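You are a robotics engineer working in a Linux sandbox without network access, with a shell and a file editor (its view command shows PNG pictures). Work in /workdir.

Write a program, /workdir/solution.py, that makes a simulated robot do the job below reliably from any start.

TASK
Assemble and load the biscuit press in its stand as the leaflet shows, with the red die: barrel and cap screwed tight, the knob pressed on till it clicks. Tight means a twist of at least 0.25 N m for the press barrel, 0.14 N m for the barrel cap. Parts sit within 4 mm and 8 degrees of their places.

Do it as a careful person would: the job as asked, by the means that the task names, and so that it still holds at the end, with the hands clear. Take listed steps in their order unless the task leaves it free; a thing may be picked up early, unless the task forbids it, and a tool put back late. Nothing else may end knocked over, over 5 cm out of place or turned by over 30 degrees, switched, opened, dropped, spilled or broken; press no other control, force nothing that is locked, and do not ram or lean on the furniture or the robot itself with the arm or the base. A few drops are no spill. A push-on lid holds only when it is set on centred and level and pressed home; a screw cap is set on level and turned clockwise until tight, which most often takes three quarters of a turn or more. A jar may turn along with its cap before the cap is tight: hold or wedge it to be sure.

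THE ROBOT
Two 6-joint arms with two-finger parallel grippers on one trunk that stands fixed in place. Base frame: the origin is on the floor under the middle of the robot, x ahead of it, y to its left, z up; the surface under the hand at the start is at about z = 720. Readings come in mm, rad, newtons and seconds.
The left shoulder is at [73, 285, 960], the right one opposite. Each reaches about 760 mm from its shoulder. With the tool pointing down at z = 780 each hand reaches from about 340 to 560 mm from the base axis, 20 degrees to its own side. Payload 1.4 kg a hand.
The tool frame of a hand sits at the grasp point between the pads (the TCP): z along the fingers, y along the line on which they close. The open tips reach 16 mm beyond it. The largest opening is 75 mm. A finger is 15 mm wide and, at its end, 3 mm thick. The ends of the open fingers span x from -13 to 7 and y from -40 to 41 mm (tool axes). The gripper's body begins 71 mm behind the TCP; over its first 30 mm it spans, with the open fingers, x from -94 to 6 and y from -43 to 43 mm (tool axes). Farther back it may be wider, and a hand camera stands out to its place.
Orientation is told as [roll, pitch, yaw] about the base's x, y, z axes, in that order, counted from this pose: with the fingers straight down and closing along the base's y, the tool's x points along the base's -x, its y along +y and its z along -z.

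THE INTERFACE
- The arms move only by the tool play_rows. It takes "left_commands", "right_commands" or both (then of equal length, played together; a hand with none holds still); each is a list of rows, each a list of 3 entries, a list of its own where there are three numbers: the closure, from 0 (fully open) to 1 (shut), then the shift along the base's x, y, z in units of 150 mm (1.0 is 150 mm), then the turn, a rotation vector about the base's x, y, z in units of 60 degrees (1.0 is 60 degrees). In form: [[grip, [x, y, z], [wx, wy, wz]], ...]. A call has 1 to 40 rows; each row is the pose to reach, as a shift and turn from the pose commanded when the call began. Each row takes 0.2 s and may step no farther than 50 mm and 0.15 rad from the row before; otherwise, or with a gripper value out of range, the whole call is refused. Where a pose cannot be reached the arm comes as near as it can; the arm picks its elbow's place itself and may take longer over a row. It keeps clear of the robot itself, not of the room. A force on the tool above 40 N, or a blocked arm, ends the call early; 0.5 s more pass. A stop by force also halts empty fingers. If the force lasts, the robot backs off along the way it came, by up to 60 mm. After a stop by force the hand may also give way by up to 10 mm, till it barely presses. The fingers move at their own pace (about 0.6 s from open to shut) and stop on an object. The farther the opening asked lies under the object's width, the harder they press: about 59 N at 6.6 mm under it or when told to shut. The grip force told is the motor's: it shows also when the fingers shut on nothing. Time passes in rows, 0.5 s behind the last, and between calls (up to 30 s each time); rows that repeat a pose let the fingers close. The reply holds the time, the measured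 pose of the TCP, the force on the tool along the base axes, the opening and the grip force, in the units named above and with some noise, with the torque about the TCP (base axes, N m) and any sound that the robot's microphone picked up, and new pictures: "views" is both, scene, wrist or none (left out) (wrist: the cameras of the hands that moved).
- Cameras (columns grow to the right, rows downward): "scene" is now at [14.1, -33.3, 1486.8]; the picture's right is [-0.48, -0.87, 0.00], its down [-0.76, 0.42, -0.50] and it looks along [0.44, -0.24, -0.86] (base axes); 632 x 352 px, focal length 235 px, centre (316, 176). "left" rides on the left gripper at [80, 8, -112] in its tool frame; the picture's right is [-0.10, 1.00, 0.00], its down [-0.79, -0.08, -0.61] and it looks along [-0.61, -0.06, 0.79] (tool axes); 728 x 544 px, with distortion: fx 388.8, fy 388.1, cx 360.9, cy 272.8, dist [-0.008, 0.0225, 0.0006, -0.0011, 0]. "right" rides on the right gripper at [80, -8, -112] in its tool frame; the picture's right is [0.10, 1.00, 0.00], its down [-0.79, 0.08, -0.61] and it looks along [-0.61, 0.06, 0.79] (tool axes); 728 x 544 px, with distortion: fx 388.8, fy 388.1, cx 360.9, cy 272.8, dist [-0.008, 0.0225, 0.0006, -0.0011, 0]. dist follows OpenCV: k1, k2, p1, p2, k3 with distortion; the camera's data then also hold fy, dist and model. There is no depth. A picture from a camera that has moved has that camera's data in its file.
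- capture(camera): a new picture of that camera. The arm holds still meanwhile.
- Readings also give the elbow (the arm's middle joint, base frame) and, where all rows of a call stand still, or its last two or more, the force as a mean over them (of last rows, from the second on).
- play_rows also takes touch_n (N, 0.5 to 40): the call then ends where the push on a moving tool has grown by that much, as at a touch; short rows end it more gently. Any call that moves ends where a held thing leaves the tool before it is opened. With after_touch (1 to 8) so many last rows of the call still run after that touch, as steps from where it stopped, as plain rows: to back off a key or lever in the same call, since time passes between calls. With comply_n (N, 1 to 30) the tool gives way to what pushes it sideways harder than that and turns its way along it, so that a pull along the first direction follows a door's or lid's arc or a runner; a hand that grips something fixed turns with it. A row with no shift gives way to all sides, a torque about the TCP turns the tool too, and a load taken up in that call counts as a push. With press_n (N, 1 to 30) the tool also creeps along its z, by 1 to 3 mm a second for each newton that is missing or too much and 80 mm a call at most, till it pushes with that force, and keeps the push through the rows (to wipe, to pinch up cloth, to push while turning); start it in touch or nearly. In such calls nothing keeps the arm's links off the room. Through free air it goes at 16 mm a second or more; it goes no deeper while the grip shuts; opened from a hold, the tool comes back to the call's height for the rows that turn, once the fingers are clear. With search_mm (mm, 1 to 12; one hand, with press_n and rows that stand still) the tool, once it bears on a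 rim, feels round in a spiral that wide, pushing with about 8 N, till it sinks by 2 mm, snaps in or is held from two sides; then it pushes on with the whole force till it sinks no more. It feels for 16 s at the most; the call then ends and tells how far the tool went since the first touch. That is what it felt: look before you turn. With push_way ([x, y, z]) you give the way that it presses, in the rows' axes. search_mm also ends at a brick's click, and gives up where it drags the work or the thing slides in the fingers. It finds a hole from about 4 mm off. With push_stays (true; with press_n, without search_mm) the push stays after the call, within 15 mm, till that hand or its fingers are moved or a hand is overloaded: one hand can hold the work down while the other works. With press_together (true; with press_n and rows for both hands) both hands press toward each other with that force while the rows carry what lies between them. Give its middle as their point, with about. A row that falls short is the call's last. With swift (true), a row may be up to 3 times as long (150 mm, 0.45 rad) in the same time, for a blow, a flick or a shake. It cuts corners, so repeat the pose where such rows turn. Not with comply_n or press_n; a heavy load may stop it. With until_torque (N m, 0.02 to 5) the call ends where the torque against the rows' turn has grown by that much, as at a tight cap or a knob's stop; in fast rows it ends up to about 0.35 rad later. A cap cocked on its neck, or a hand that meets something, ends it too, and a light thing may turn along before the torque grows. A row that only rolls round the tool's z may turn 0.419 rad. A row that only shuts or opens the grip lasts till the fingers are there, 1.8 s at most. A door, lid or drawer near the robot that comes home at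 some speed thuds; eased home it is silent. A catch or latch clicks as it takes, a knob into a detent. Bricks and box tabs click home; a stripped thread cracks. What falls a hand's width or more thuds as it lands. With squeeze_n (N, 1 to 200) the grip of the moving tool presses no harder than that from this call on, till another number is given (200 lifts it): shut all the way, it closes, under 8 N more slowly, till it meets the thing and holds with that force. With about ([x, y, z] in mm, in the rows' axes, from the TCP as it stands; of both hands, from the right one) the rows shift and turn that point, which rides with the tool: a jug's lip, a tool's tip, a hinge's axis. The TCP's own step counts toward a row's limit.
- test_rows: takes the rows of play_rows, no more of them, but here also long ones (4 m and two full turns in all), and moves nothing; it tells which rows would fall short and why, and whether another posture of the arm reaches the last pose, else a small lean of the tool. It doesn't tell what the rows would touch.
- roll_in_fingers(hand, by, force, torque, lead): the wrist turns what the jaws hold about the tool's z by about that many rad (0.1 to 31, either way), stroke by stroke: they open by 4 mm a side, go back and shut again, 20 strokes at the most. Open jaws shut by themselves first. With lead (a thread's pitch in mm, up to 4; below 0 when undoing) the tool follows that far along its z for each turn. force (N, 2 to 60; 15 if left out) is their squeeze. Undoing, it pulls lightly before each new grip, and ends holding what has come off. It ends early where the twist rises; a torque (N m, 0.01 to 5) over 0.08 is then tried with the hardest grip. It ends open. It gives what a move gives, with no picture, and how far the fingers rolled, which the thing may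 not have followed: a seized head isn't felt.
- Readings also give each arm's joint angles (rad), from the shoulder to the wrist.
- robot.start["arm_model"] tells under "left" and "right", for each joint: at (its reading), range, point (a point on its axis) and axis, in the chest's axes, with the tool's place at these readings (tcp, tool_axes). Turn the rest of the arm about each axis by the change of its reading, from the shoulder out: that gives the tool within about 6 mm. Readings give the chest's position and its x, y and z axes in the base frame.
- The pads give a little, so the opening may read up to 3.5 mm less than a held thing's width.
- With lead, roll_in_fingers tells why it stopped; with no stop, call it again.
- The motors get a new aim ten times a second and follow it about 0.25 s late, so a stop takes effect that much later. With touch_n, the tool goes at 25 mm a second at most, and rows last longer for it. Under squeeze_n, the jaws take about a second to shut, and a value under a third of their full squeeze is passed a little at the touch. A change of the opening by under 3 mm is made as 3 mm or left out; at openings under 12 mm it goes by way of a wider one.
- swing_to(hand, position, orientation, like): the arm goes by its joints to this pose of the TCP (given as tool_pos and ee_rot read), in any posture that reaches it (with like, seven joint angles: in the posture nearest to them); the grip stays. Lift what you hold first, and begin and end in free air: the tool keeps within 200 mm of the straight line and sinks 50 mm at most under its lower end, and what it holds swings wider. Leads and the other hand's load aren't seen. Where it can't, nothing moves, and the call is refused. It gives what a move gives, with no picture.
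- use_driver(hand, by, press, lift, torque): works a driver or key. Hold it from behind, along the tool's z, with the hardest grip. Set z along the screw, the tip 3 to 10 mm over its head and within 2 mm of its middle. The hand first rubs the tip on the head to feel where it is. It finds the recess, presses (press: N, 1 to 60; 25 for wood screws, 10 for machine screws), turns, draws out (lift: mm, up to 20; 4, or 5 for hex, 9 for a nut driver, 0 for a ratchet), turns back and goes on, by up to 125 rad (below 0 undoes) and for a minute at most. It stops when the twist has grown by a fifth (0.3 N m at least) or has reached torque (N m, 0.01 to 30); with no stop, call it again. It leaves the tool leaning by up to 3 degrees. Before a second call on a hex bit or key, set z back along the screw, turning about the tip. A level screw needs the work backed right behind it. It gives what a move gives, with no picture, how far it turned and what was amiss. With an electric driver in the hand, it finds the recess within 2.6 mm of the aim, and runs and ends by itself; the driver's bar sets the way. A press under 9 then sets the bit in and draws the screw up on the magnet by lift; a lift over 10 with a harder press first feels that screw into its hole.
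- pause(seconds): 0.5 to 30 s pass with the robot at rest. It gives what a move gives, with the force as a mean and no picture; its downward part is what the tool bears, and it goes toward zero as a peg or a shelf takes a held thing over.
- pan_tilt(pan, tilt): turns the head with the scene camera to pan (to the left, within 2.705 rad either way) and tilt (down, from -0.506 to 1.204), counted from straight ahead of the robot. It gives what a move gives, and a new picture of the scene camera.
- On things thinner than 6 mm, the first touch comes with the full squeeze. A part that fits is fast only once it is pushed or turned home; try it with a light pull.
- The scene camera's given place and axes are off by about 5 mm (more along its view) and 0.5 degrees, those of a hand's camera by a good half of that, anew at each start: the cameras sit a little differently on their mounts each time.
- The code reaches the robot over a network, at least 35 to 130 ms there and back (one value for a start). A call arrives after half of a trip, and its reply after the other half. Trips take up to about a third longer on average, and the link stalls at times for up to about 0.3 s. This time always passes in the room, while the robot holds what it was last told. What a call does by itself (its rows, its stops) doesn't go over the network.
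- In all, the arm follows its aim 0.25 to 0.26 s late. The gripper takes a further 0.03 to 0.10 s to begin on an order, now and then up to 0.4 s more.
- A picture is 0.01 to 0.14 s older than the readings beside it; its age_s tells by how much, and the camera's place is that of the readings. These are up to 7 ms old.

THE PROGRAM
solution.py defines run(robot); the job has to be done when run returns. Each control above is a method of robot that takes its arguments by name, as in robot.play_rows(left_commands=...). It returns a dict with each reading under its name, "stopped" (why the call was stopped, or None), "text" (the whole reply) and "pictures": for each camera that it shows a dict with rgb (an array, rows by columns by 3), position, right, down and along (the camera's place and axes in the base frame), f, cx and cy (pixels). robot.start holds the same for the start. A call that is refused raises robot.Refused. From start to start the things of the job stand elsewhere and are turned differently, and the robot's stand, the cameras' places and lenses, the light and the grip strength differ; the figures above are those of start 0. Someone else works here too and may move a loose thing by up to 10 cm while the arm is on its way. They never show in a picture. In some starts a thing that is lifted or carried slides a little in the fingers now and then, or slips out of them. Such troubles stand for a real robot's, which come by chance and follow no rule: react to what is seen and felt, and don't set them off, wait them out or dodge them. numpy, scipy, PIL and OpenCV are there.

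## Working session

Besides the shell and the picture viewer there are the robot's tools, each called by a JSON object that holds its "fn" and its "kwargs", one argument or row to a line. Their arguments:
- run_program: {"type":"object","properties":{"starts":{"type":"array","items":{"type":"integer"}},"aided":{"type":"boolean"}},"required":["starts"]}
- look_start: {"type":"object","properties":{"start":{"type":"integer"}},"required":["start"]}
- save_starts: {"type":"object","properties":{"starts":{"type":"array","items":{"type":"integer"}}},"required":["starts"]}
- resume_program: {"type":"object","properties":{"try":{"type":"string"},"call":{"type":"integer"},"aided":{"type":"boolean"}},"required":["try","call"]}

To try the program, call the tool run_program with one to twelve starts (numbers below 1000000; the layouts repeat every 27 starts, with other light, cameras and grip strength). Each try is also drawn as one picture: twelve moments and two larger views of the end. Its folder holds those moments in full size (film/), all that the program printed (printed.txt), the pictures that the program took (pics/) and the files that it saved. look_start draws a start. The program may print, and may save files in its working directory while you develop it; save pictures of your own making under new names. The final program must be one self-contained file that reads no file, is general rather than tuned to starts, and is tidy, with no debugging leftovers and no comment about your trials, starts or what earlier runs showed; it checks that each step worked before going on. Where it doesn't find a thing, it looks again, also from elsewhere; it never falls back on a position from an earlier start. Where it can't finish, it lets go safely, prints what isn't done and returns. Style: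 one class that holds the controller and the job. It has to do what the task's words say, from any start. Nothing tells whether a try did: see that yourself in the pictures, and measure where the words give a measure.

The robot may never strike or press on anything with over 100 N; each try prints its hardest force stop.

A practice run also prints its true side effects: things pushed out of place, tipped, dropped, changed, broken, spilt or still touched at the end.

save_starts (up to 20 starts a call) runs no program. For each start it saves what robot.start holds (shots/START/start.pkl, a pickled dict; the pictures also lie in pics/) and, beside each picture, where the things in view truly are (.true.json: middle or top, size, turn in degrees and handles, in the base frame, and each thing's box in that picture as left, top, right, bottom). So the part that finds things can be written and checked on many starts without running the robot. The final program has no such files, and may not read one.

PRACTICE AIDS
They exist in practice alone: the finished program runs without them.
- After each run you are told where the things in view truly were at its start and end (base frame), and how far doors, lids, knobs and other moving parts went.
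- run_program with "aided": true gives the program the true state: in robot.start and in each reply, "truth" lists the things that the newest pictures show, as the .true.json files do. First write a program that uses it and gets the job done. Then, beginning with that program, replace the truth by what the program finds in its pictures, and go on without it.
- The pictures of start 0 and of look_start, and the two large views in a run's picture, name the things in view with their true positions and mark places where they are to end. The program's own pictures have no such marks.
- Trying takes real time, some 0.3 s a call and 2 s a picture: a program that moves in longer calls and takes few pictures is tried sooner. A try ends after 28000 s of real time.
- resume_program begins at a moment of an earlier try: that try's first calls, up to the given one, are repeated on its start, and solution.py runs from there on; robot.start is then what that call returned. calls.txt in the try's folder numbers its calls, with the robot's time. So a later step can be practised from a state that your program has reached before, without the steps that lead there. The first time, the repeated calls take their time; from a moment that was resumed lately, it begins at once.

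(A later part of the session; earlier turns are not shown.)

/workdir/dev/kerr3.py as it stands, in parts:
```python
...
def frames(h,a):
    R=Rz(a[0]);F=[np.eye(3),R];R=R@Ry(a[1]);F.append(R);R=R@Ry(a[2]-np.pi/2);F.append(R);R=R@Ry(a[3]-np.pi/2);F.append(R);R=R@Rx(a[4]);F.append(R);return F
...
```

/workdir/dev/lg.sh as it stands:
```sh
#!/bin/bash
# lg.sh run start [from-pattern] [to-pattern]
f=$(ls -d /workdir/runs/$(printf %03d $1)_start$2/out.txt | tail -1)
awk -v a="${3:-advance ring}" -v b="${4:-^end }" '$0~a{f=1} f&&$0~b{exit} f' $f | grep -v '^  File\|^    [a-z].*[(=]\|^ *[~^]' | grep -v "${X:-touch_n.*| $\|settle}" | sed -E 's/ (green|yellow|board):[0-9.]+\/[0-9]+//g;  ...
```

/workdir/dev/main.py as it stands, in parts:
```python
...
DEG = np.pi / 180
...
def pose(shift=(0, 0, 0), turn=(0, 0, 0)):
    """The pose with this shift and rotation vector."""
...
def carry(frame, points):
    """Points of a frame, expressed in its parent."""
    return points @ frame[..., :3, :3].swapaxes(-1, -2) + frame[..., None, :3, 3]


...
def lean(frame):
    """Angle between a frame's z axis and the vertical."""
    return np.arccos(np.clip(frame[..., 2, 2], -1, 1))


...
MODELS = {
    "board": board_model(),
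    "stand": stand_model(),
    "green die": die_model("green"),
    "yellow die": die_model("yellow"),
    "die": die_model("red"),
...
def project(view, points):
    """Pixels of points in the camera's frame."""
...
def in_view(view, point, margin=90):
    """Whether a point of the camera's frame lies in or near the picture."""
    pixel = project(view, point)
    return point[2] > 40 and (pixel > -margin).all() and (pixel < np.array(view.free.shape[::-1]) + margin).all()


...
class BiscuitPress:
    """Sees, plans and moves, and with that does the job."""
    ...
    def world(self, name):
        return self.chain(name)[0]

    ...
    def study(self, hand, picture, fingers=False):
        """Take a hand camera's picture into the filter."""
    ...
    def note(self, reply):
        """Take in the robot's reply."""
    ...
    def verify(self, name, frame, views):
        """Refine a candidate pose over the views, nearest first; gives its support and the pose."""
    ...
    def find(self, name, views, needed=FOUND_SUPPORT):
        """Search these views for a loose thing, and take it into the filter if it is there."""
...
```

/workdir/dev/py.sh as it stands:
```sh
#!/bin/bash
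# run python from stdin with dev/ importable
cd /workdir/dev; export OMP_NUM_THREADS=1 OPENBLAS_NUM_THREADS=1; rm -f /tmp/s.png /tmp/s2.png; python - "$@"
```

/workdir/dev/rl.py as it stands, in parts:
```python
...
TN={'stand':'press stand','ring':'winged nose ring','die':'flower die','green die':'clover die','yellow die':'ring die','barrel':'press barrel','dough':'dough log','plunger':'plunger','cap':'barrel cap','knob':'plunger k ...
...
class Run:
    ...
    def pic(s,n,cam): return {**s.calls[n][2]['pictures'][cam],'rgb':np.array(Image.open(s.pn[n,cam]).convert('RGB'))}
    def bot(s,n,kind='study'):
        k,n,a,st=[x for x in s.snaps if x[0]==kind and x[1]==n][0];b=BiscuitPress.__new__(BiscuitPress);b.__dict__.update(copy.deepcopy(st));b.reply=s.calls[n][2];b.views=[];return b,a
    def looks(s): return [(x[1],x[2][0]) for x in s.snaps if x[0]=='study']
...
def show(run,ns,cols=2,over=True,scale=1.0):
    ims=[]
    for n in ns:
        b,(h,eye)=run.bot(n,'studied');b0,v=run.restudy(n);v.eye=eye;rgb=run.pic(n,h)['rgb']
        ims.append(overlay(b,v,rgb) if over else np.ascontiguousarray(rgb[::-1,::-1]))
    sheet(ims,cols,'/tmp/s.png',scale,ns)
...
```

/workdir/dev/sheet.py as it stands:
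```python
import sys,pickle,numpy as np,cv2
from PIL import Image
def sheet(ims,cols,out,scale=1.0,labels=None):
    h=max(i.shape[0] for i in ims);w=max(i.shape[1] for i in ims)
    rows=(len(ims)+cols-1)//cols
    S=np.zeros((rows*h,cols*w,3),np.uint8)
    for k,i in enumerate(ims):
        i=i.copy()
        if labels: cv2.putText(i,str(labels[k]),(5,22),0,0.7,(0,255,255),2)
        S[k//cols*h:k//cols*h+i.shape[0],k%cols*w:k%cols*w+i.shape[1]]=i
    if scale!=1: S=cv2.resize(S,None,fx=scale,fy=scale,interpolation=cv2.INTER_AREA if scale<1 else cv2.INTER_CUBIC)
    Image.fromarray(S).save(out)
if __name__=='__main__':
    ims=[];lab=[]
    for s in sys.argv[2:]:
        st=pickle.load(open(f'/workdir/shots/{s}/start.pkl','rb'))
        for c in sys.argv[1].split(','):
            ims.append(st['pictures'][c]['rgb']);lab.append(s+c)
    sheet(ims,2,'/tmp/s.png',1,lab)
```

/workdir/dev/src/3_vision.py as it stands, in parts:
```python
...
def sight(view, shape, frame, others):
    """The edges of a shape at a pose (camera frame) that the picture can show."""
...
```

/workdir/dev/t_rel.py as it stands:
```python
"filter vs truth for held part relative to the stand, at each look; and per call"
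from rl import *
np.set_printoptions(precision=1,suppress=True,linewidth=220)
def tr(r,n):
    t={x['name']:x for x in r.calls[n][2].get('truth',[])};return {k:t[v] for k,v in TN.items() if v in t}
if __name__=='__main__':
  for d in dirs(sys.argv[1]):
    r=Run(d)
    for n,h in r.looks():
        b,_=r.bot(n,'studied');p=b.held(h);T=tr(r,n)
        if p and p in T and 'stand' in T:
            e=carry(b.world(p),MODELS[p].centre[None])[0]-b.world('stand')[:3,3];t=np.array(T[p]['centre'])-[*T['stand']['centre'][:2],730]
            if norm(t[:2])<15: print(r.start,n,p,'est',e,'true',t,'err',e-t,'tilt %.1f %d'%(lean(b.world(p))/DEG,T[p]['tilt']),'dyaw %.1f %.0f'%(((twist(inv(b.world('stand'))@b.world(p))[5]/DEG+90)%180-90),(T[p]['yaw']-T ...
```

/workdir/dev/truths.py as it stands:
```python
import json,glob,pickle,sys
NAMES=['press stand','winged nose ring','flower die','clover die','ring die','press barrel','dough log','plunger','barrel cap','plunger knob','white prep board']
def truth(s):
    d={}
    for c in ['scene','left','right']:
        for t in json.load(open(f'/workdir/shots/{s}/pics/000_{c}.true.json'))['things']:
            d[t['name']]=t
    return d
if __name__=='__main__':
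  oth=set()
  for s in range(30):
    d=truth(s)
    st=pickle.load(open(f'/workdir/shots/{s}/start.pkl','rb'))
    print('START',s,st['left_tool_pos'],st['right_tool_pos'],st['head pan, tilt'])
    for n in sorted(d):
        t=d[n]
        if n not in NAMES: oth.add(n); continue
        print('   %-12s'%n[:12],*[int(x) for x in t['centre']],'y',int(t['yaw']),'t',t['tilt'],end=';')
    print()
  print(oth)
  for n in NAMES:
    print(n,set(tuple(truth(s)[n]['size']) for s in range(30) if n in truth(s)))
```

```bash
cd /workdir/dev; W=200 ./lg.sh 25 1 'secure' 'advance ring' | head -30; ./py.sh <<'E'
from rl import *
r=Run(25,1)
def T(n,name):
    for x in r.calls[n][2].get('truth',[]):
        if x['name']==TN[name]: return x
for n in range(24,52):
    a=T(n,'barrel');c=r.calls[n]
    print(n,c[0],'t%.1f'%c[2]['t'],[(k[0],len(v)) for k,v in c[1].items() if k.endswith('commands')],a and (a['centre'],a['yaw'],a['tilt']),c[2].get('heard'),c[2]['left_tool_pos'],c[2]['left_gripper_width'])
print(T(24,'board'))
E
```

```text
#24 t46 secure barrel
#24 t46 plan barrel -> R{hand=left cost=9.74 spots=([286.2  91.9 756.8]<90)} 7.4s
#24 t46 pick barrel R{hand=left cost=9.74 spots=([286.2  91.9 756.8]<90)}
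   #27 look left stand:0.65/2 dough:0.96/0 barrel:0.64/0
   #29 look left barrel:0.57/2
   #31 look left barrel:0.51/1
   #33 left 1 {'squeeze_n': 60} F [1.2, 0.7, 0.3] M [0.0, -0.01, 0.02] w 47.9 51.4 | 
   #35 look left die:0.93/0 barrel:0.56/0
#35 t93 set_down left barrel ([286.2  91.9 756.8]<90)
   #37 look left stand:0.87/1 die:0.96/3 dough:0.96/9 barrel:0.73/0
   #45 heard: thud, thud, thud
   #45 look left stand:0.83/1 die:0.95/1 dough:0.81/4 !barrel:0.06/4
#45 t116 secure barrel
24 play_rows t46.0 [('r', 1)] ([196.0, 217.0, 751.0], -117.0, 100) None [287.7, 367.8, 1003.6] 75.1
25 play_rows t77.4 [('r', 4)] ([196.0, 217.0, 751.0], -117.0, 100) None [288.0, 368.1, 1003.9] 75.1
26 play_rows t80.0 [('l', 10)] ([196.0, 217.0, 751.0], -117.0, 100) None [227.7, 228.1, 822.6] 75.1
27 play_rows t80.7 [('l', 1)] ([196.0, 217.0, 751.0], -117.0, 100) None [227.6, 228.2, 822.6] 75.1
28 play_rows t83.5 [('l', 4)] ([196.0, 217.0, 751.0], -117.0, 100) None [214.0, 223.5, 785.6] 75.1
29 play_rows t84.3 [('l', 1)] ([196.0, 217.0, 751.0], -117.0, 100) None [213.9, 223.6, 785.6] 75.1
30 play_rows t86.3 [('l', 2)] ([196.0, 217.0, 751.0], -117.0, 100) None [209.9, 222.8, 763.7] 75.1
31 play_rows t87.1 [('l', 1)] ([196.0, 217.0, 751.0], -117.0, 100) None [209.9, 222.8, 763.8] 75.1
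32 play_rows t89.6 [('l', 9)] ([196.0, 217.0, 751.0], -117.0, 100) None [213.0, 221.2, 764.9] 75.1
33 play_rows t91.1 [('l', 1)] ([196.0, 217.0, 751.0], -117.0, 100) None [213.1, 221.1, 765.0] 47.9
34 play_rows t92.5 [('l', 4)] ([195.0, 217.0, 777.0], -118.0, 101) None [212.1, 221.3, 791.2] 47.9
35 play_rows t93.3 [('l', 1)] ([195.0, 217.0, 777.0], -118.0, 101) None [212.2, 221.4, 791.2] 47.9
36 play_rows t100.6 [('l', 32)] ([294.0, 142.0, 779.0], -178.0, 90) None [282.8, 111.2, 787.6] 47.9
37 play_rows t101.4 [('l', 1)] ([294.0, 142.0, 779.0], -178.0, 90) None [282.6, 110.8, 787.5] 47.9
38 play_rows t104.1 [('l', 9)] ([295.0, 141.0, 780.0], -175.0, 88) None [284.1, 109.7, 786.5] 47.9
39 play_rows t106.4 [('l', 9)] ([296.0, 141.0, 781.0], -174.0, 87) None [283.6, 109.5, 785.8] 47.9
40 play_rows t108.8 [('l', 9)] ([296.0, 141.0, 780.0], -174.0, 88) None [283.3, 109.7, 785.5] 47.9
41 play_rows t111.0 [('l', 8)] ([296.0, 142.0, 779.0], -178.0, 89) None [283.8, 110.6, 783.9] 47.9
42 play_rows t111.8 [('l', 1)] ([296.0, 142.0, 779.0], -178.0, 89) None [283.9, 111.7, 787.7] 47.9
43 play_rows t112.7 [('l', 1)] ([282.0, 150.0, 768.0], 168.0, 108) None [283.5, 110.3, 786.2] 74.9
44 play_rows t114.7 [('l', 7)] ([65.0, 147.0, 333.0], 169.0, 83) None [282.7, 111.5, 841.4] 74.9
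45 play_rows t115.5 [('l', 1)] ([59.0, 928.0, 66.0], -8.0, 85) thud, thud, thud [282.8, 111.5, 841.3] 74.9
46 play_rows t128.9 [('l', 22)] ([118.0, 1192.0, 27.0], -13.0, 90) thud [288.5, 371.0, 1002.2] 74.9
47 play_rows t132.1 [('r', 13)] ([118.0, 1192.0, 27.0], -13.0, 90) None [288.6, 371.1, 1002.3] 74.9
48 play_rows t132.9 [('r', 1)] ([118.0, 1192.0, 27.0], -13.0, 90) None [288.7, 371.1, 1002.3] 74.9
49 play_rows t136.0 [('r', 4)] ([118.0, 1192.0, 27.0], -13.0, 90) None [288.7, 371.1, 1002.4] 74.9
50 play_rows t165.3 [('r', 11)] ([118.0, 1192.0, 27.0], -13.0, 90) None [289.1, 371.2, 1002.7] 74.9
51 play_rows t166.1 [('r', 1)] ([118.0, 1192.0, 27.0], -13.0, 90) None [289.1, 371.2, 1002.7] 74.9
{'name': 'white prep board', 'centre': [361.0, -43.0, 725.0], 'size': [720.0, 280.0, 10.0], 'yaw': -89.0, 'tilt': 0, 'foot_top_z': [720.0, 730.0]}
```

```bash
cd /workdir/dev; W=200 ./lg.sh 25 5 'advance dough' '^end' | head -34; ./py.sh <<'E'
from rl import *
r=Run(25,5)
def T(n,name):
    for x in r.calls[n][2].get('truth',[]):
        if x['name']==TN[name]: return x
for n in range(326,342):
    a=T(n,'dough');c=r.calls[n]
    h=[k[:-9] for k in c[1] if k.endswith('commands')];h=h[0] if h else 'right'
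    print(n,c[0],'t%.1f'%c[2]['t'],[(k[0],len(v)) for k,v in c[1].items() if k.endswith('commands')],a and (a['centre'],a['yaw'],a['tilt']),c[2].get('heard'),c[2][h+'_tool_pos'],c[2][h+'_gripper_width'],c[2][h+'_finger_force'])
print(T(24,'board'))
E
```

```text
#319 t757 advance dough
#319 t757 plan dough -> R{hand=right cost=2.10 spots=()} 0.3s
#319 t757 pick dough R{hand=right cost=2.10 spots=()}
   #323 look right stand:0.83/2 !dough:0.26/0 plunger:0.88/4
#323 t768 advance dough
#323 t768 locate dough
   #325 look right stand:0.88/2 knob:0.87/2 cap:0.91/2 barrel:0.67/6 ring:0.74/1 plunger:0.74/1
   #327 look right plunger:0.79/4
#327 t776 find dough 2 views 0.55 -> True 0.4s
#327 t776 plan dough -> R{hand=right cost=2.05 spots=()} 0.3s
#327 t776 pick dough R{hand=right cost=2.05 spots=()}
   #329 look right dough:0.79/0 plunger:0.88/0
   #331 look right dough:0.73/0 plunger:0.88/1
   #333 look right dough:0.72/0 plunger:0.91/1
   #335 right 1 {'squeeze_n': 3} F [0.2, 0.3, 0.3] M [0.01, -0.07, 0.02] w 36.6 1.2 | 
   #336 right 4 {} F [2.0, 0.4, 0.9] M [0.0, 0.1, -0.02] w 17.7 0.0 | heard: thud STOP row 4 (right hand): the held thing left the tool
   #336 STOP STOP row 4 (right hand): the held thing left the tool | follow < lift < take < pick < fetch < advance < advance < persist < run < body < run < _run_code < _run_module_as_main
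#336 t792 recover STOP row 4 (right hand): the held thing left the tool
   #337 heard: thud, thud, thud
#339 t797 advance dough
#339 t797 locate dough
   #342 look right stand:0.85/0 knob:0.85/0 cap:0.94/1 barrel:0.63/2 ring:0.71/0 plunger:0.79/0
   #344 look right plunger:0.82/2
#344 t806 find dough 2 views 0.55 -> False 1.1s
   #347 look left stand:0.64/1 knob:1.00/0 cap:0.85/3 barrel:0.66/3 ring:0.54/0
   #349 look left stand:0.79/21 knob:0.91/2 cap:0.82/3 barrel:0.63/0 ring:0.50/0 plunger:0.76/1
   #351 look left stand:0.88/2
   #354 look right stand:0.85/2 cap:0.98/1 barrel:0.70/2 ring:0.75/1 plunger:0.72/0
   #356 look right stand:0.82/1 knob:0.86/1 cap:0.85/1 ring:0.71/0 plunger:0.75/1
   #358 look right stand:0.78/3 knob:0.86/0 cap:0.91/1 barrel:0.55/0 ring:0.70/1 plunger:0.68/0
#358 t830 find dough 8 views 0.40 -> False 2.7s
   #361 look left stand:0.73/3 barrel:0.77/2 ring:0.71/0 !plunger:0.29/0
   #363 look left stand:0.58/1 barrel:0.74/4 ring:0.70/1
   #365 look left
326 play_rows t774.8 [('r', 15)] ([512.0, -271.0, 765.0], 65.0, 0) None [450.2, -244.8, 921.2] 60.9 0.1
327 play_rows t775.6 [('r', 1)] ([512.0, -271.0, 765.0], 65.0, 0) None [450.5, -245.3, 921.5] 60.9 0.1
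328 play_rows t778.7 [('r', 9)] ([512.0, -271.0, 765.0], 65.0, 0) None [487.0, -272.2, 866.2] 60.9 0.1
329 play_rows t779.5 [('r', 1)] ([512.0, -271.0, 765.0], 65.0, 0) None [487.0, -272.1, 866.2] 60.9 0.0
330 play_rows t781.9 [('r', 4)] ([512.0, -271.0, 765.0], 65.0, 0) None [501.8, -272.5, 827.9] 60.9 0.1
331 play_rows t782.6 [('r', 1)] ([512.0, -271.0, 765.0], 65.0, 0) None [501.8, -272.7, 828.0] 60.9 0.1
332 play_rows t784.3 [('r', 2)] ([512.0, -271.0, 765.0], 65.0, 0) None [509.0, -272.1, 807.7] 60.9 0.0
333 play_rows t785.0 [('r', 1)] ([512.0, -271.0, 765.0], 65.0, 0) None [509.0, -272.1, 807.9] 60.9 0.0
334 play_rows t787.5 [('r', 9)] ([512.0, -271.0, 765.0], 65.0, 0) None [509.1, -271.7, 806.9] 60.9 0.0
335 play_rows t789.7 [('r', 1)] ([512.0, -271.0, 765.0], 65.0, 0) None [509.4, -271.2, 807.7] 36.6 1.2
336 play_rows t792.3 [('r', 4)] ([562.0, -375.0, 525.0], -173.0, 98) thud [507.7, -272.4, 835.4] 17.7 0.0
337 pause t794.3 [] ([443.0, -424.0, 36.0], -96.0, 3) thud, thud, thud [507.4, -271.0, 835.6] 0.0 0.1
338 play_rows t795.3 [('r', 1)] ([441.0, -423.0, 35.0], -96.0, 0) None [507.4, -271.1, 835.6] 24.9 0.0
339 play_rows t797.3 [('r', 7)] ([441.0, -423.0, 35.0], -96.0, 0) None [506.7, -272.4, 890.0] 24.9 0.0
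340 play_rows t799.5 [('r', 8)] ([441.0, -423.0, 35.0], -96.0, 0) None [442.5, -291.1, 915.2] 24.9 0.1
341 swing_to t800.2 [] ([441.0, -423.0, 35.0], -96.0, 0) None [442.4, -292.2, 916.4] 24.9 0.1
None
```

```bash
cd /workdir/runs; grep -H -A1 "squeeze_n': 3}" 02*/out.txt | grep -v "^--" | sed 's/\/out.txt//' | cut -c1-150 | grep -v look; grep -H "left the tool" 0[12]*/out.txt | grep -v "STOP\|recover" | sed 's/\/out.txt//' | cut -c1-200; cd ../dev; ./py.sh <<'E'
from rl import *
r=Run(25,1)
for n in range(36,44):
    c=r.calls[n][2];print(n,c['left_wrist_force'],c['left_moment'],c['left_ee_rot'],np.array(c['left_joint angles'])/DEG)
b,_=r.bot(37,'studied');print(b.world('left'),b.world('barrel'),b.world('stand'),sep='\n')
show(r,[37,45],2)
E
```

```text
020_start13:   #194 left 1 {'squeeze_n': 3} F [-0.2, -0.6, 0.6] M [0.01, 0.02, 0.05] w 36.0 2.1 | 
020_start26:   #252 right 1 {'squeeze_n': 3} F [-0.2, -0.2, 1.1] M [0.03, 0.02, 0.03] w 34.5 6.7 | 
020_start3:   #227 right 1 {'squeeze_n': 3} F [-1.4, 0.6, 0.6] M [-0.01, -0.04, -0.03] w 35.8 4.8 | 
020_start8:   #244 left 1 {'squeeze_n': 3} F [-3.1, 1.3, 0.2] M [-0.03, -0.01, 0.03] w 36.0 5.0 | 
024_start0:   #214 right 1 {'squeeze_n': 3} F [0.9, -0.1, 0.0] M [-0.01, 0.0, 0.01] w 36.6 1.9 | 
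024_start15:   #185 left 1 {'squeeze_n': 3} F [5.2, -1.0, 1.2] M [-0.03, 0.06, 0.05] w 34.6 7.4 | 
024_start22:   #224 left 1 {'squeeze_n': 3} F [-0.6, -0.1, 0.0] M [0.02, -0.02, 0.04] w 36.6 1.7 | 
024_start6:   #231 right 1 {'squeeze_n': 3} F [3.1, 1.7, -0.2] M [-0.02, -0.01, -0.02] w 36.1 10.0 | 
025_start10:   #230 right 1 {'squeeze_n': 3} F [1.9, -0.2, 0.4] M [0.03, 0.05, 0.1] w 33.7 6.4 | 
025_start10:   #253 right 1 {'squeeze_n': 3} F [0.2, -0.8, -0.4] M [0.02, -0.02, 0.04] w 34.8 13.2 | 
025_start15:   #186 left 1 {'squeeze_n': 3} F [-8.6, 2.1, -0.3] M [-0.02, -0.08, -0.03] w 35.6 5.2 | 
025_start17:   #227 left 1 {'squeeze_n': 3} F [8.3, -3.8, -0.1] M [0.05, 0.06, -0.04] w 38.0 9.2 | 
025_start17-   #228 left 4 {} F [-7.8, 3.9, 0.6] M [-0.01, -0.08, -0.04] w 5.8 0.0 | stopped in row 4 (left hand): the held thing left the tool; the c
025_start17:   #247 left 1 {'squeeze_n': 3} F [-4.6, 1.9, 0.2] M [-0.01, -0.02, 0.06] w 36.7 7.5 | 
025_start17-   #248 left 4 {} F [8.8, -3.4, -2.5] M [0.01, 0.06, 0.01] w 3.4 0.0 | stopped in row 4 (left hand): the held thing left the tool; the com
025_start17:   #267 left 1 {'squeeze_n': 3} F [1.0, -0.6, -0.4] M [0.04, 0.0, 0.0] w 37.1 2.2 | 
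025_start17-   #268 left 4 {} F [-6.2, 2.2, 1.0] M [-0.04, 0.0, -0.04] w 0.0 5.2 | stopped in row 4 (left hand): the held thing left the tool; the com
025_start17:   #287 left 1 {'squeeze_n': 3} F [-2.4, 0.5, 0.6] M [0.02, -0.03, 0.02] w 37.4 2.1 | 
025_start17:   #307 right 1 {'squeeze_n': 3} F [0.2, 0.0, -0.3] M [-0.02, -0.01, -0.02] w 36.7 2.5 | 
025_start17:   #329 left 1 {'squeeze_n': 3} F [1.1, -1.4, -0.4] M [0.0, -0.03, 0.0] w 36.4 11.3 | 
025_start18:   #495 right 1 {'squeeze_n': 3} F [-4.4, -1.4, 0.9] M [0.03, -0.06, 0.04] w 34.3 10.8 | 
025_start19:   #196 left 1 {'squeeze_n': 3} F [4.2, -2.3, 0.1] M [0.06, 0.01, -0.01] w 34.2 7.0 | 
025_start19:   #217 left 1 {'squeeze_n': 3} F [0.8, -1.2, -0.7] M [-0.03, 0.0, 0.0] w 36.7 1.9 | 
025_start19:   #238 left 1 {'squeeze_n': 3} F [1.3, 0.7, 1.1] M [-0.01, 0.02, -0.03] w 35.6 12.2 | 
025_start5:   #335 right 1 {'squeeze_n': 3} F [0.2, 0.3, 0.3] M [0.01, -0.07, 0.02] w 36.6 1.2 | 
025_start5-   #336 right 4 {} F [2.0, 0.4, 0.9] M [0.0, 0.1, -0.02] w 17.7 0.0 | heard: thud stopped in row 4 (right hand): the held thing left the to
025_start6:   #237 right 1 {'squeeze_n': 3} F [0.8, 0.4, -0.5] M [-0.01, -0.08, -0.02] w 36.5 2.2 | 
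017_start6:   #122 right 40 {} F [-0.2, 0.6, 0.9] M [-0.01, 0.01, -0.01] w 0.0 39.0 | stopped in row 9 (right hand): the held thing left the tool; the commanded pose is now the measured one
024_start10:   #36 left 39 {} F [0.3, -1.5, 0.7] M [0.02, -0.02, 0.03] w 0.0 43.9 | stopped in row 24 (left hand): the held thing left the tool; the commanded pose is now the measured one
025_start10:   #113 right 39 {} F [-0.3, 0.0, -0.5] M [0.01, -0.01, 0.0] w 0.0 43.8 | stopped in row 12 (right hand): the held thing left the tool; the commanded pose is now the measured one
025_start10:   #280 right 27 {} F [0.6, -0.1, 0.1] M [0.02, 0.02, 0.0] w 0.0 43.5 | heard: thud stopped in row 12 (right hand): the held thing left the tool; the commanded pose is now the measured one
025_start17:   #228 left 4 {} F [-7.8, 3.9, 0.6] M [-0.01, -0.08, -0.04] w 5.8 0.0 | stopped in row 4 (left hand): the held thing left the tool; the commanded pose is now the measured one
025_start17:   #248 left 4 {} F [8.8, -3.4, -2.5] M [0.01, 0.06, 0.01] w 3.4 0.0 | stopped in row 4 (left hand): the held thing left the tool; the commanded pose is now the measured one
025_start17:   #268 left 4 {} F [-6.2, 2.2, 1.0] M [-0.04, 0.0, -0.04] w 0.0 5.2 | stopped in row 4 (left hand): the held thing left the tool; the commanded pose is now the measured one
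025_start18:   #162 right 4 {} F [-0.3, -0.1, -0.3] M [0.01, 0.01, -0.01] w 0.0 42.3 | stopped in row 4 (right hand): the held thing left the tool; the commanded pose is now the measured one
025_start19:   #199 left 17 {} F [-1.5, 0.4, 0.0] M [-0.01, -0.01, 0.0] w 0.0 1.8 | heard: thud stopped in row 8 (left hand): the held thing left the tool; the commanded pose is now the measured one
025_start5:   #336 right 4 {} F [2.0, 0.4, 0.9] M [0.0, 0.1, -0.02] w 17.7 0.0 | heard: thud stopped in row 4 (right hand): the held thing left the tool; the commanded pose is now the measured one
36 [0.9, -0.5, 0.1] [-0.07, 0.08, 0.06] [0.227, 0.318, -1.409] [ 54.9  36.7   0.  109.7  44.3 109.5 -26. ]
37 [0.0, 2.1, 1.9] [-0.06, 0.01, 0.05] [0.227, 0.318, -1.412] [ 55.   36.8   0.  109.7  44.2 109.6 -26.1]
38 [-1.1, 0.2, 8.1] [-0.22, 0.07, 0.0] [0.237, 0.342, -1.422] [ 55.6  38.    0.  108.6  45.1 110.8 -26.2]
39 [-1.9, 0.7, 12.0] [-0.36, 0.08, -0.07] [0.253, 0.354, -1.426] [ 56.1  38.5   0.  108.5  45.2 111.7 -25.8]
40 [-1.8, -0.2, 12.1] [-0.3, 0.03, -0.03] [0.249, 0.347, -1.422] [ 56.   38.2   0.  108.9  44.8 111.4 -25.8]
41 [-3.1, -3.3, 18.9] [-0.44, 0.04, -0.01] [0.25, 0.349, -1.423] [ 55.8  38.3   0.  109.   44.5 111.5 -26. ]
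42 [-0.9, 1.1, -0.9] [-0.02, -0.02, -0.05] [0.255, 0.358, -1.426] [ 55.9  38.1   0.  108.8  45.3 111.9 -26. ]
43 [-0.1, 1.0, -0.4] [0.06, 0.0, 0.0] [0.248, 0.349, -1.424] [ 55.9  38.1   0.  108.8  45.  111.4 -26. ]
[[ -0.1   1.    0.2 281.9]
 [  0.9   0.    0.4 123.3]
 [  0.4   0.2  -0.9 789.6]
 [  0.    0.    0.    1. ]]
[[ -0.2   1.   -0.  285. ]
 [ -0.    0.    1.   96.9]
 [  1.    0.2   0.  778.7]
 [  0.    0.    0.    1. ]]
[[  1.   -0.2   0.  285.7]
 [  0.2   1.   -0.   -3.3]
 [ -0.    0.    1.  729.6]
 [  0.    0.    0.    1. ]]
```

View /tmp/s.png

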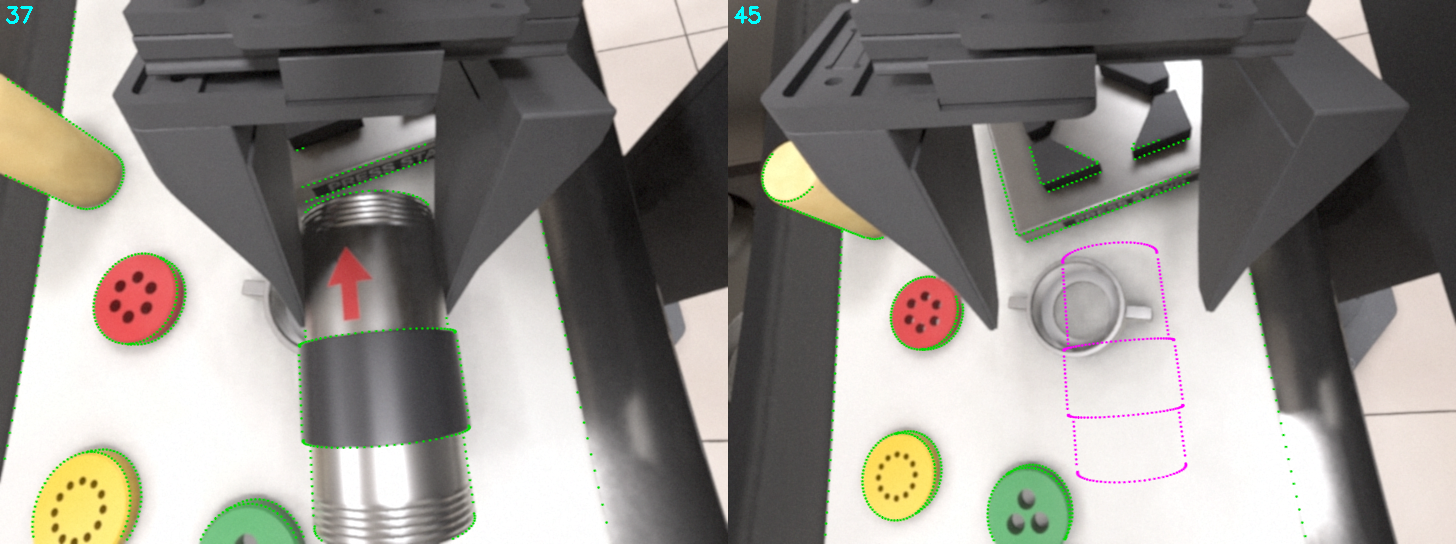

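```bash
cd /workdir; cd dev; ./py.sh <<'E'
from rl import *
r=Run(25,1)
for n in (1,4,8,12,16,20,24,27,29,37,45,51,61):
    for x in r.calls[n][2].get('truth',[]):
        if x['name']==TN['ring']: print(n,x['centre'],x['tilt'])
k=[x for x in r.snaps if x[0]=='secure'][0];b=BiscuitPress.__new__(BiscuitPress);b.__dict__.update(k[3]);print(b.world('ring'))
E
W=200 ./lg.sh 25 1 'survey' 'secure' | grep -i "ring"
```

```text
1 [313.0, 127.0, 742.0] 0
4 [313.0, 127.0, 742.0] 0
8 [313.0, 127.0, 742.0] 0
12 [313.0, 127.0, 742.0] 0
16 [313.0, 127.0, 742.0] 0
20 [313.0, 127.0, 742.0] 0
24 [313.0, 127.0, 742.0] 0
27 [313.0, 127.0, 742.0] 0
29 [313.0, 127.0, 742.0] 0
37 [319.0, 112.0, 742.0] 0
45 [322.0, 111.0, 742.0] 0
51 [322.0, 111.0, 742.0] 0
61 [322.0, 111.0, 742.0] 0
[[   0.1   -0.     1.   187.1]
 [   0.1    1.     0.  -280.2]
 [  -1.     0.1    0.1  765.2]
 [   0.     0.     0.     1. ]]
#24 t46 find ring 10 views -> True 50.2s
```

```bash
cd /workdir/dev; cat t_find.py | head -40; sed -n '/^def shortlist/,/^def [a-z_]*(.*xxxx/p' src/3_vision.py | head -70; sed -n 1,34p src/3_vision.py
```

```text
from t_rel import *
for d in [d for n in sys.argv[1].split(',') for d in dirs(n)]:
    if len(sys.argv)>2 and d.split('start')[-1] not in sys.argv[2].split(','): continue
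    r=Run(d);L=r.looks()[:10];b,_=r.bot(L[0][0]);b.lost=set();b.sounds=[];views=[];prev=L[0][0]
    for n,h in L:
        for i in range(prev,n+1): b.note(r.calls[i][2])
        prev=n;views.append(b.study(h,r.pic(n,h),r.bot(n)[1][1]))
    out=[];t=time.time();V=BiscuitPress.verify
    for name in MODELS:
        if name in b.frames: continue
        sc=[];b.verify=lambda *a:(sc.append(V(b,*a)),sc[-1])[1]
        ok=b.find(name,views)
        sc.sort(key=lambda x:-x[0]);c=lambda f:carry(f,MODELS[name].centre[None])[0]
        second=next((x[0] for x in sc if norm(c(x[1])-c(sc[0][1]))>8 or x[1][:3,2]@sc[0][1][:3,2]<0 or name=='ring' and abs(x[1][:3,0]@sc[0][1][:3,0])<.98),0)
        e=terr(b,r.start,name) if ok else None
        flip=ok and name=='barrel' and np.cos(np.arctan2(*b.world(name)[1::-1,2])-truth(r.start%27)[TN[name]]['yaw']*DEG)
        out.append('%s %.2f/%.2f'%(name.replace(' die','')[:3],sc[0][0] if sc else 0,second)+(' MISSING' if not ok else ' BAD %s %.0f'%e if norm(e[0])>5 or abs(e[1])>6 else '')+(' dir%.0f'%flip if flip else ''))
    print(d.split('/')[-1],'%.0fs'%(time.time()-t),' | '.join(out),flush=True)
def shortlist(shape, views, masks, groups, tile=120.0, count=8):
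    """The most promising distinct poses among groups of candidates (turn, positions), over all views."""
    sources = [(view, inv(view.eye), flow(view, 2.0), free) for view, free in zip(views, masks)]
    scores, poses = [np.zeros(0)], [np.zeros((0, 4, 4))]
    for turn, spots in groups:
        tiles = np.floor(spots[:, :2] / tile) @ (1, 1000)
        for key in np.unique(tiles):
            frames = pose(spots[tiles == key]) @ turn
            middle = pose(spots[tiles == key].mean(0)) @ turn
            usable = [source for source in sources if in_view(source[0], (source[1] @ middle)[:3, 3])]
            usable = sorted(usable, key=lambda source: norm((source[1] @ middle)[:3, 3]))[:4]
            agree, shown = sum((np.array(colour_votes(view, shape, back @ frames, back @ middle, free))
                                for view, back, _, free in usable), np.zeros((2, len(frames))))
            colour = agree / (shown + 1)
            frames, colour = frames[colour > 0.45], colour[colour > 0.45]
            if len(frames):
                agree, shown = sum(np.array(edge_votes(
                    view, back @ frames, back @ middle, *thin(*edges(shape, inv(back @ middle)[:3, 3]), 60),
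                    field, free)) for view, back, field, free in usable)
                score = agree / (shown + 40) * colour
                kept = np.argsort(score)[-40:]
                scores.append(score[kept])
                poses.append(frames[kept])
    poses, best = np.vstack(poses)[np.argsort(-np.concatenate(scores))], []
    while len(poses) and len(best) < count:
        best.append(poses[0])
        poses = poses[(norm(poses[:, :3, 3] - best[-1][:3, 3], axis=1) > 14)
                      | (poses[:, :3, 2] @ best[-1][:3, 2] < 0.7)]
    return best


def grid(*axes):
    return np.stack(np.meshgrid(*axes, indexing="ij"), -1).reshape(-1, len(axes))


# ---------------------------------------------------------------- pictures

def ramp(values, low, high):
    return np.clip((values - low) / (high - low), 0, 1)


def smooth(rgb):
    return cv2.GaussianBlur(np.float32(rgb), (0, 0), 0.7)


def gradients(view):
    image = smooth(view.rgb)
    return cv2.Sobel(image, -1, 1, 0, scale=1 / 8), cv2.Sobel(image, -1, 0, 1, scale=1 / 8)


def make_view(picture):
    """A picture with its lens and its colour classes (0 to 255); free marks the usable pixels."""
    red, green, blue = cv2.split(smooth(picture["rgb"]))
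    bright = np.maximum(np.maximum(red, green), blue) + 10
    level = bright / np.percentile(np.minimum(green, red), 92)
    tints = {"red": ramp((red - np.maximum(green, blue)) / bright, 0.25, 0.4),
             "green": ramp((green - np.maximum(red, blue)) / bright, 0.04, 0.14)}
    tints["yellow"] = ramp((np.minimum(red, green) - blue) / bright, 0.16, 0.26) * (1 - tints["red"])
    plain = 1 - np.maximum.reduce(list(tints.values()))
    tints.update(dark=ramp(level, 0.62, 0.45) * plain, dim=ramp(level, 0.9, 0.7),
                 steel=ramp(level, 0.08, 0.2) * plain, pale=ramp(level, 0.6, 0.8))
    return Record(rgb=picture["rgb"], tints={name: np.uint8(255 * tint) for name, tint in tints.items()},
                  focal=np.float32([picture["f"], picture.get("fy", picture["f"])]),
                  centre=np.float32([picture["cx"], picture["cy"]]),
                  lens=np.float32(picture.get("dist", np.zeros(5))),
                  free=np.ones(red.shape, np.uint8), flow=None, ahead=None, seen={})
```

```bash
cd /workdir/dev; ./py.sh <<'E'
from rl import *
r=Run(25,1);L=r.looks()[:10];views=[]
b,_=r.bot(L[0][0]);prev=L[0][0]
for n,h in L:
    for i in range(prev,n+1): b.note(r.calls[i][2])
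    prev=n;views.append(b.study(h,r.pic(n,h),r.bot(n)[1][1]))
for name in MODELS:
    if name not in b.frames and name!='ring' and name!='plunger': b.find(name,views)
V=BiscuitPress.verify;sc=[]
b.verify=lambda *a:(sc.append((a[1],V(b,*a))),sc[-1][1])[1]
b.find('ring',views)
B=b.world('board')
for g,(s,f) in sc: print('%.2f'%s,brief:=(B@g)[:3,3],(B@f)[:3,3],round(lean(f)/DEG))
T=[x for x in r.calls[24][2]['truth'] if x['name']==TN['ring']][0];print(T,b.world('stand')[:3,3],[x['centre'] for x in r.calls[16][2]['truth'] if x['name']==TN['stand']])
f=inv(B)@pose([T['centre'][0]-8,T['centre'][1]+3,730],Z*T['yaw']*DEG);print(V(b,'ring',f,views)[0])
ims=[]
for v in views:
    for ff in (f,b.frames['ring']):
        c=(inv(v.eye)@ff)[:3,3]
        if in_view(v,c):
            u=project(v,c[None])[0].astype(int);im=np.pad(v.rgb,((70,70),(70,70),(0,0)))[u[1]:u[1]+140,u[0]:u[0]+140]
            ims.append(np.ascontiguousarray(cv2.resize(im,None,fx=1.5,fy=1.5)[::-1,::-1]))
sheet(ims,6,'/tmp/s.png',1,list(range(len(ims))))
E
```

```text
0.63 [300.  132.5 729.7] [301.5 133.2 729.8] 0
0.00 [ 206.3 -115.   719.7] [ 208.4 -112.9  719.4] 13
0.00 [207.7 225.2 729.7] [207.3 229.9 723.9] 7
0.64 [299.7 147.5 729.7] [301.3 133.3 729.8] 0
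0.13 [ 291.7 -327.9  729.7] [ 291.7 -327.9  729.7] 0
0.49 [284.9 137.1 729.7] [301.4 133.1 729.8] 0
0.22 [278.3   1.9 745.7] [278.3   1.9 745.7] 0
0.38 [ 503.5 -167.5  729.5] [ 501.  -166.4  721.6] 38
0.63 [ 212.1 -263.6  765.7] [ 211.4 -262.2  765.3] 97
0.33 [178.3 -79.4 763. ] [180.4 -76.8 758.3] 79
0.37 [ 591.9 -428.3  763.6] [ 594.6 -429.7  763.5] 90
0.31 [ 160.2 -159.9  763.6] [ 148.2 -161.6  764.4] 93
0.40 [574.2 366.8 763.6] [569.4 365.2 763.4] 90
0.38 [ 184.7 -161.8  763.6] [ 186.2 -165.3  763.1] 87
0.72 [ 188.4 -281.8  763. ] [ 187.2 -280.1  764.4] 83
0.65 [ 188.  -266.8  763. ] [ 186.8 -267.4  764.6] 83
0.44 [300.  132.5 754.3] [300.3 133.7 754.2] 180
0.00 [ 206.3 -115.   744.3] [ 205.1 -135.   750.8] 160
0.20 [189.4 -40.4 744.3] [189.4 -40.4 744.3] 180
0.23 [163.4  -1.  744.3] [161.3  -2.8 744.3] 180
0.00 [207.7 225.2 754.3] [210.4 224.3 754.4] 176
0.19 [190.  -65.4 744.3] [190.  -65.4 744.3] 180
0.17 [183.9 -20.5 744.3] [183.9 -20.5 744.3] 180
0.22 [155.7 103.8 744.3] [155.7 103.8 744.3] 180
0.71 [ 187.2 -280.1  764.4] [ 187.1 -279.9  764.9] 83
0.69 [ 187.2 -280.1  764.4] [ 187.4 -279.6  762.8] 83
0.63 [ 187.2 -280.1  764.4] [ 187.4 -279.6  762.8] 83
0.60 [ 187.2 -280.1  764.4] [ 187.4 -279.9  764.5] 84
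0.59 [ 187.2 -280.1  764.4] [ 187.1 -279.8  765.1] 83
0.60 [ 187.2 -280.1  764.4] [ 187.1 -279.8  764.6] 83
0.59 [ 187.2 -280.1  764.4] [ 187.2 -279.8  763.6] 83
0.61 [ 187.2 -280.1  764.4] [ 187.4 -279.7  762.9] 83
0.63 [ 187.2 -280.1  764.4] [ 187.4 -279.5  762.6] 83
0.70 [ 187.2 -280.1  764.4] [ 187.1 -279.9  764.8] 83
0.70 [ 187.2 -280.1  764.4] [ 187.3 -279.7  763.5] 83
{'name': 'winged nose ring', 'centre': [313.0, 127.0, 742.0], 'size': [88.0, 58.0, 24.0], 'yaw': -9.0, 'tilt': 0, 'foot_top_z': [730.0, 754.0]} [285.1  -2.7 729.6] [[296.0, -8.0, 744.0]]
0.6367763413117586Traceback (most recent call last):
  File "<stdin>", line 22, in <module>
cv2.error: OpenCV(4.12.0) /io/opencv/modules/imgproc/src/resize.cpp:4208: error: (-215:Assertion failed) !ssize.empty() in function 'resize'
```

View /tmp/s.png

```text
The path /tmp/s.png does not exist. Please provide a valid path.
```

```bash
cd /workdir/dev; cat > /tmp/v.py <<'E'
from rl import *
r=Run(25,1);L=r.looks()[:10];views=[]
b,_=r.bot(L[0][0]);prev=L[0][0]
for n,h in L:
    for i in range(prev,n+1): b.note(r.calls[i][2])
    prev=n;views.append(b.study(h,r.pic(n,h),r.bot(n)[1][1]))
k=[x for x in r.snaps if x[0]=='secure'][0];ff=k[3]['frames']['ring']
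ims=[]
for v in views:
    c=(inv(v.eye)@ff)[:3,3]
    if in_view(v,c):
        im=v.rgb.copy();p,_=sight(v,MODELS['ring'],inv(v.eye)@ff,[])
        for u in project(v,carry(inv(v.eye)@ff,p))[::2]: cv2.circle(im,tuple(u.round().astype(int)),0,(255,0,255),-1)
        print(norm(c),b.verify('ring',ff,[v])[0])
        ims.append(np.ascontiguousarray(im[::-1,::-1]))
sheet(ims,2,'/tmp/s.png',0.8,list(range(len(ims))))
E
./py.sh < /tmp/v.py; grep -n -A8 "^def in_view" src/3*.py; sed -n '/^def fit/,/^def colour_votes/p' src/3_vision.py
```

```text
425.1974230833648 0.1392200280058403
485.8292542042555 0.43049944626389397
512.989402659816 0.2333133844723697
580.4277414897381 0.46502154568229165
300.0280567994179 0.8142286290073308
305.07522672360926 0.847226357201836
221:def in_view(view, point, margin=90):
222-    """Whether a point of the camera's frame lies in or near the picture."""
223-    pixel = project(view, point)
224-    return point[2] > 40 and (pixel > -margin).all() and (pixel < np.array(view.free.shape[::-1]) + margin).all()
225-
226-
227-def shows(view, name):
228-    """Whether a picture has confirmed a thing."""
229-    return name in view.seen and view.seen[name].good
def fit(view, shape, guess, cov, others=()):
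    """The best fit of a shape to a picture from a prior pose (camera frame), or None."""
    results = [refine(view, shape, start, guess, cov, others) for start in anneal(view, shape, guess, cov, others)]
    return max(filter(None, results), key=lambda result: result.support - result.surprise / 200, default=None)


def in_view(view, point, margin=90):
    """Whether a point of the camera's frame lies in or near the picture."""
    pixel = project(view, point)
    return point[2] > 40 and (pixel > -margin).all() and (pixel < np.array(view.free.shape[::-1]) + margin).all()


def shows(view, name):
    """Whether a picture has confirmed a thing."""
    return name in view.seen and view.seen[name].good


def shortlist(shape, views, masks, groups, tile=120.0, count=8):
    """The most promising distinct poses among groups of candidates (turn, positions), over all views."""
    sources = [(view, inv(view.eye), flow(view, 2.0), free) for view, free in zip(views, masks)]
    scores, poses = [np.zeros(0)], [np.zeros((0, 4, 4))]
    for turn, spots in groups:
        tiles = np.floor(spots[:, :2] / tile) @ (1, 1000)
        for key in np.unique(tiles):
            frames = pose(spots[tiles == key]) @ turn
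            middle = pose(spots[tiles == key].mean(0)) @ turn
            usable = [source for source in sources if in_view(source[0], (source[1] @ middle)[:3, 3])]
            usable = sorted(usable, key=lambda source: norm((source[1] @ middle)[:3, 3]))[:4]
            agree, shown = sum((np.array(colour_votes(view, shape, back @ frames, back @ middle, free))
                                for view, back, _, free in usable), np.zeros((2, len(frames))))
            colour = agree / (shown + 1)
            frames, colour = frames[colour > 0.45], colour[colour > 0.45]
            if len(frames):
                agree, shown = sum(np.array(edge_votes(
                    view, back @ frames, back @ middle, *thin(*edges(shape, inv(back @ middle)[:3, 3]), 60),
                    field, free)) for view, back, field, free in usable)
                score = agree / (shown + 40) * colour
                kept = np.argsort(score)[-40:]
                scores.append(score[kept])
                poses.append(frames[kept])
    poses, best = np.vstack(poses)[np.argsort(-np.concatenate(scores))], []
    while len(poses) and len(best) < count:
        best.append(poses[0])
        poses = poses[(norm(poses[:, :3, 3] - best[-1][:3, 3], axis=1) > 14)
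                      | (poses[:, :3, 2] @ best[-1][:3, 2] < 0.7)]
    return best


def grid(*axes):
    return np.stack(np.meshgrid(*axes, indexing="ij"), -1).reshape(-1, len(axes))
```

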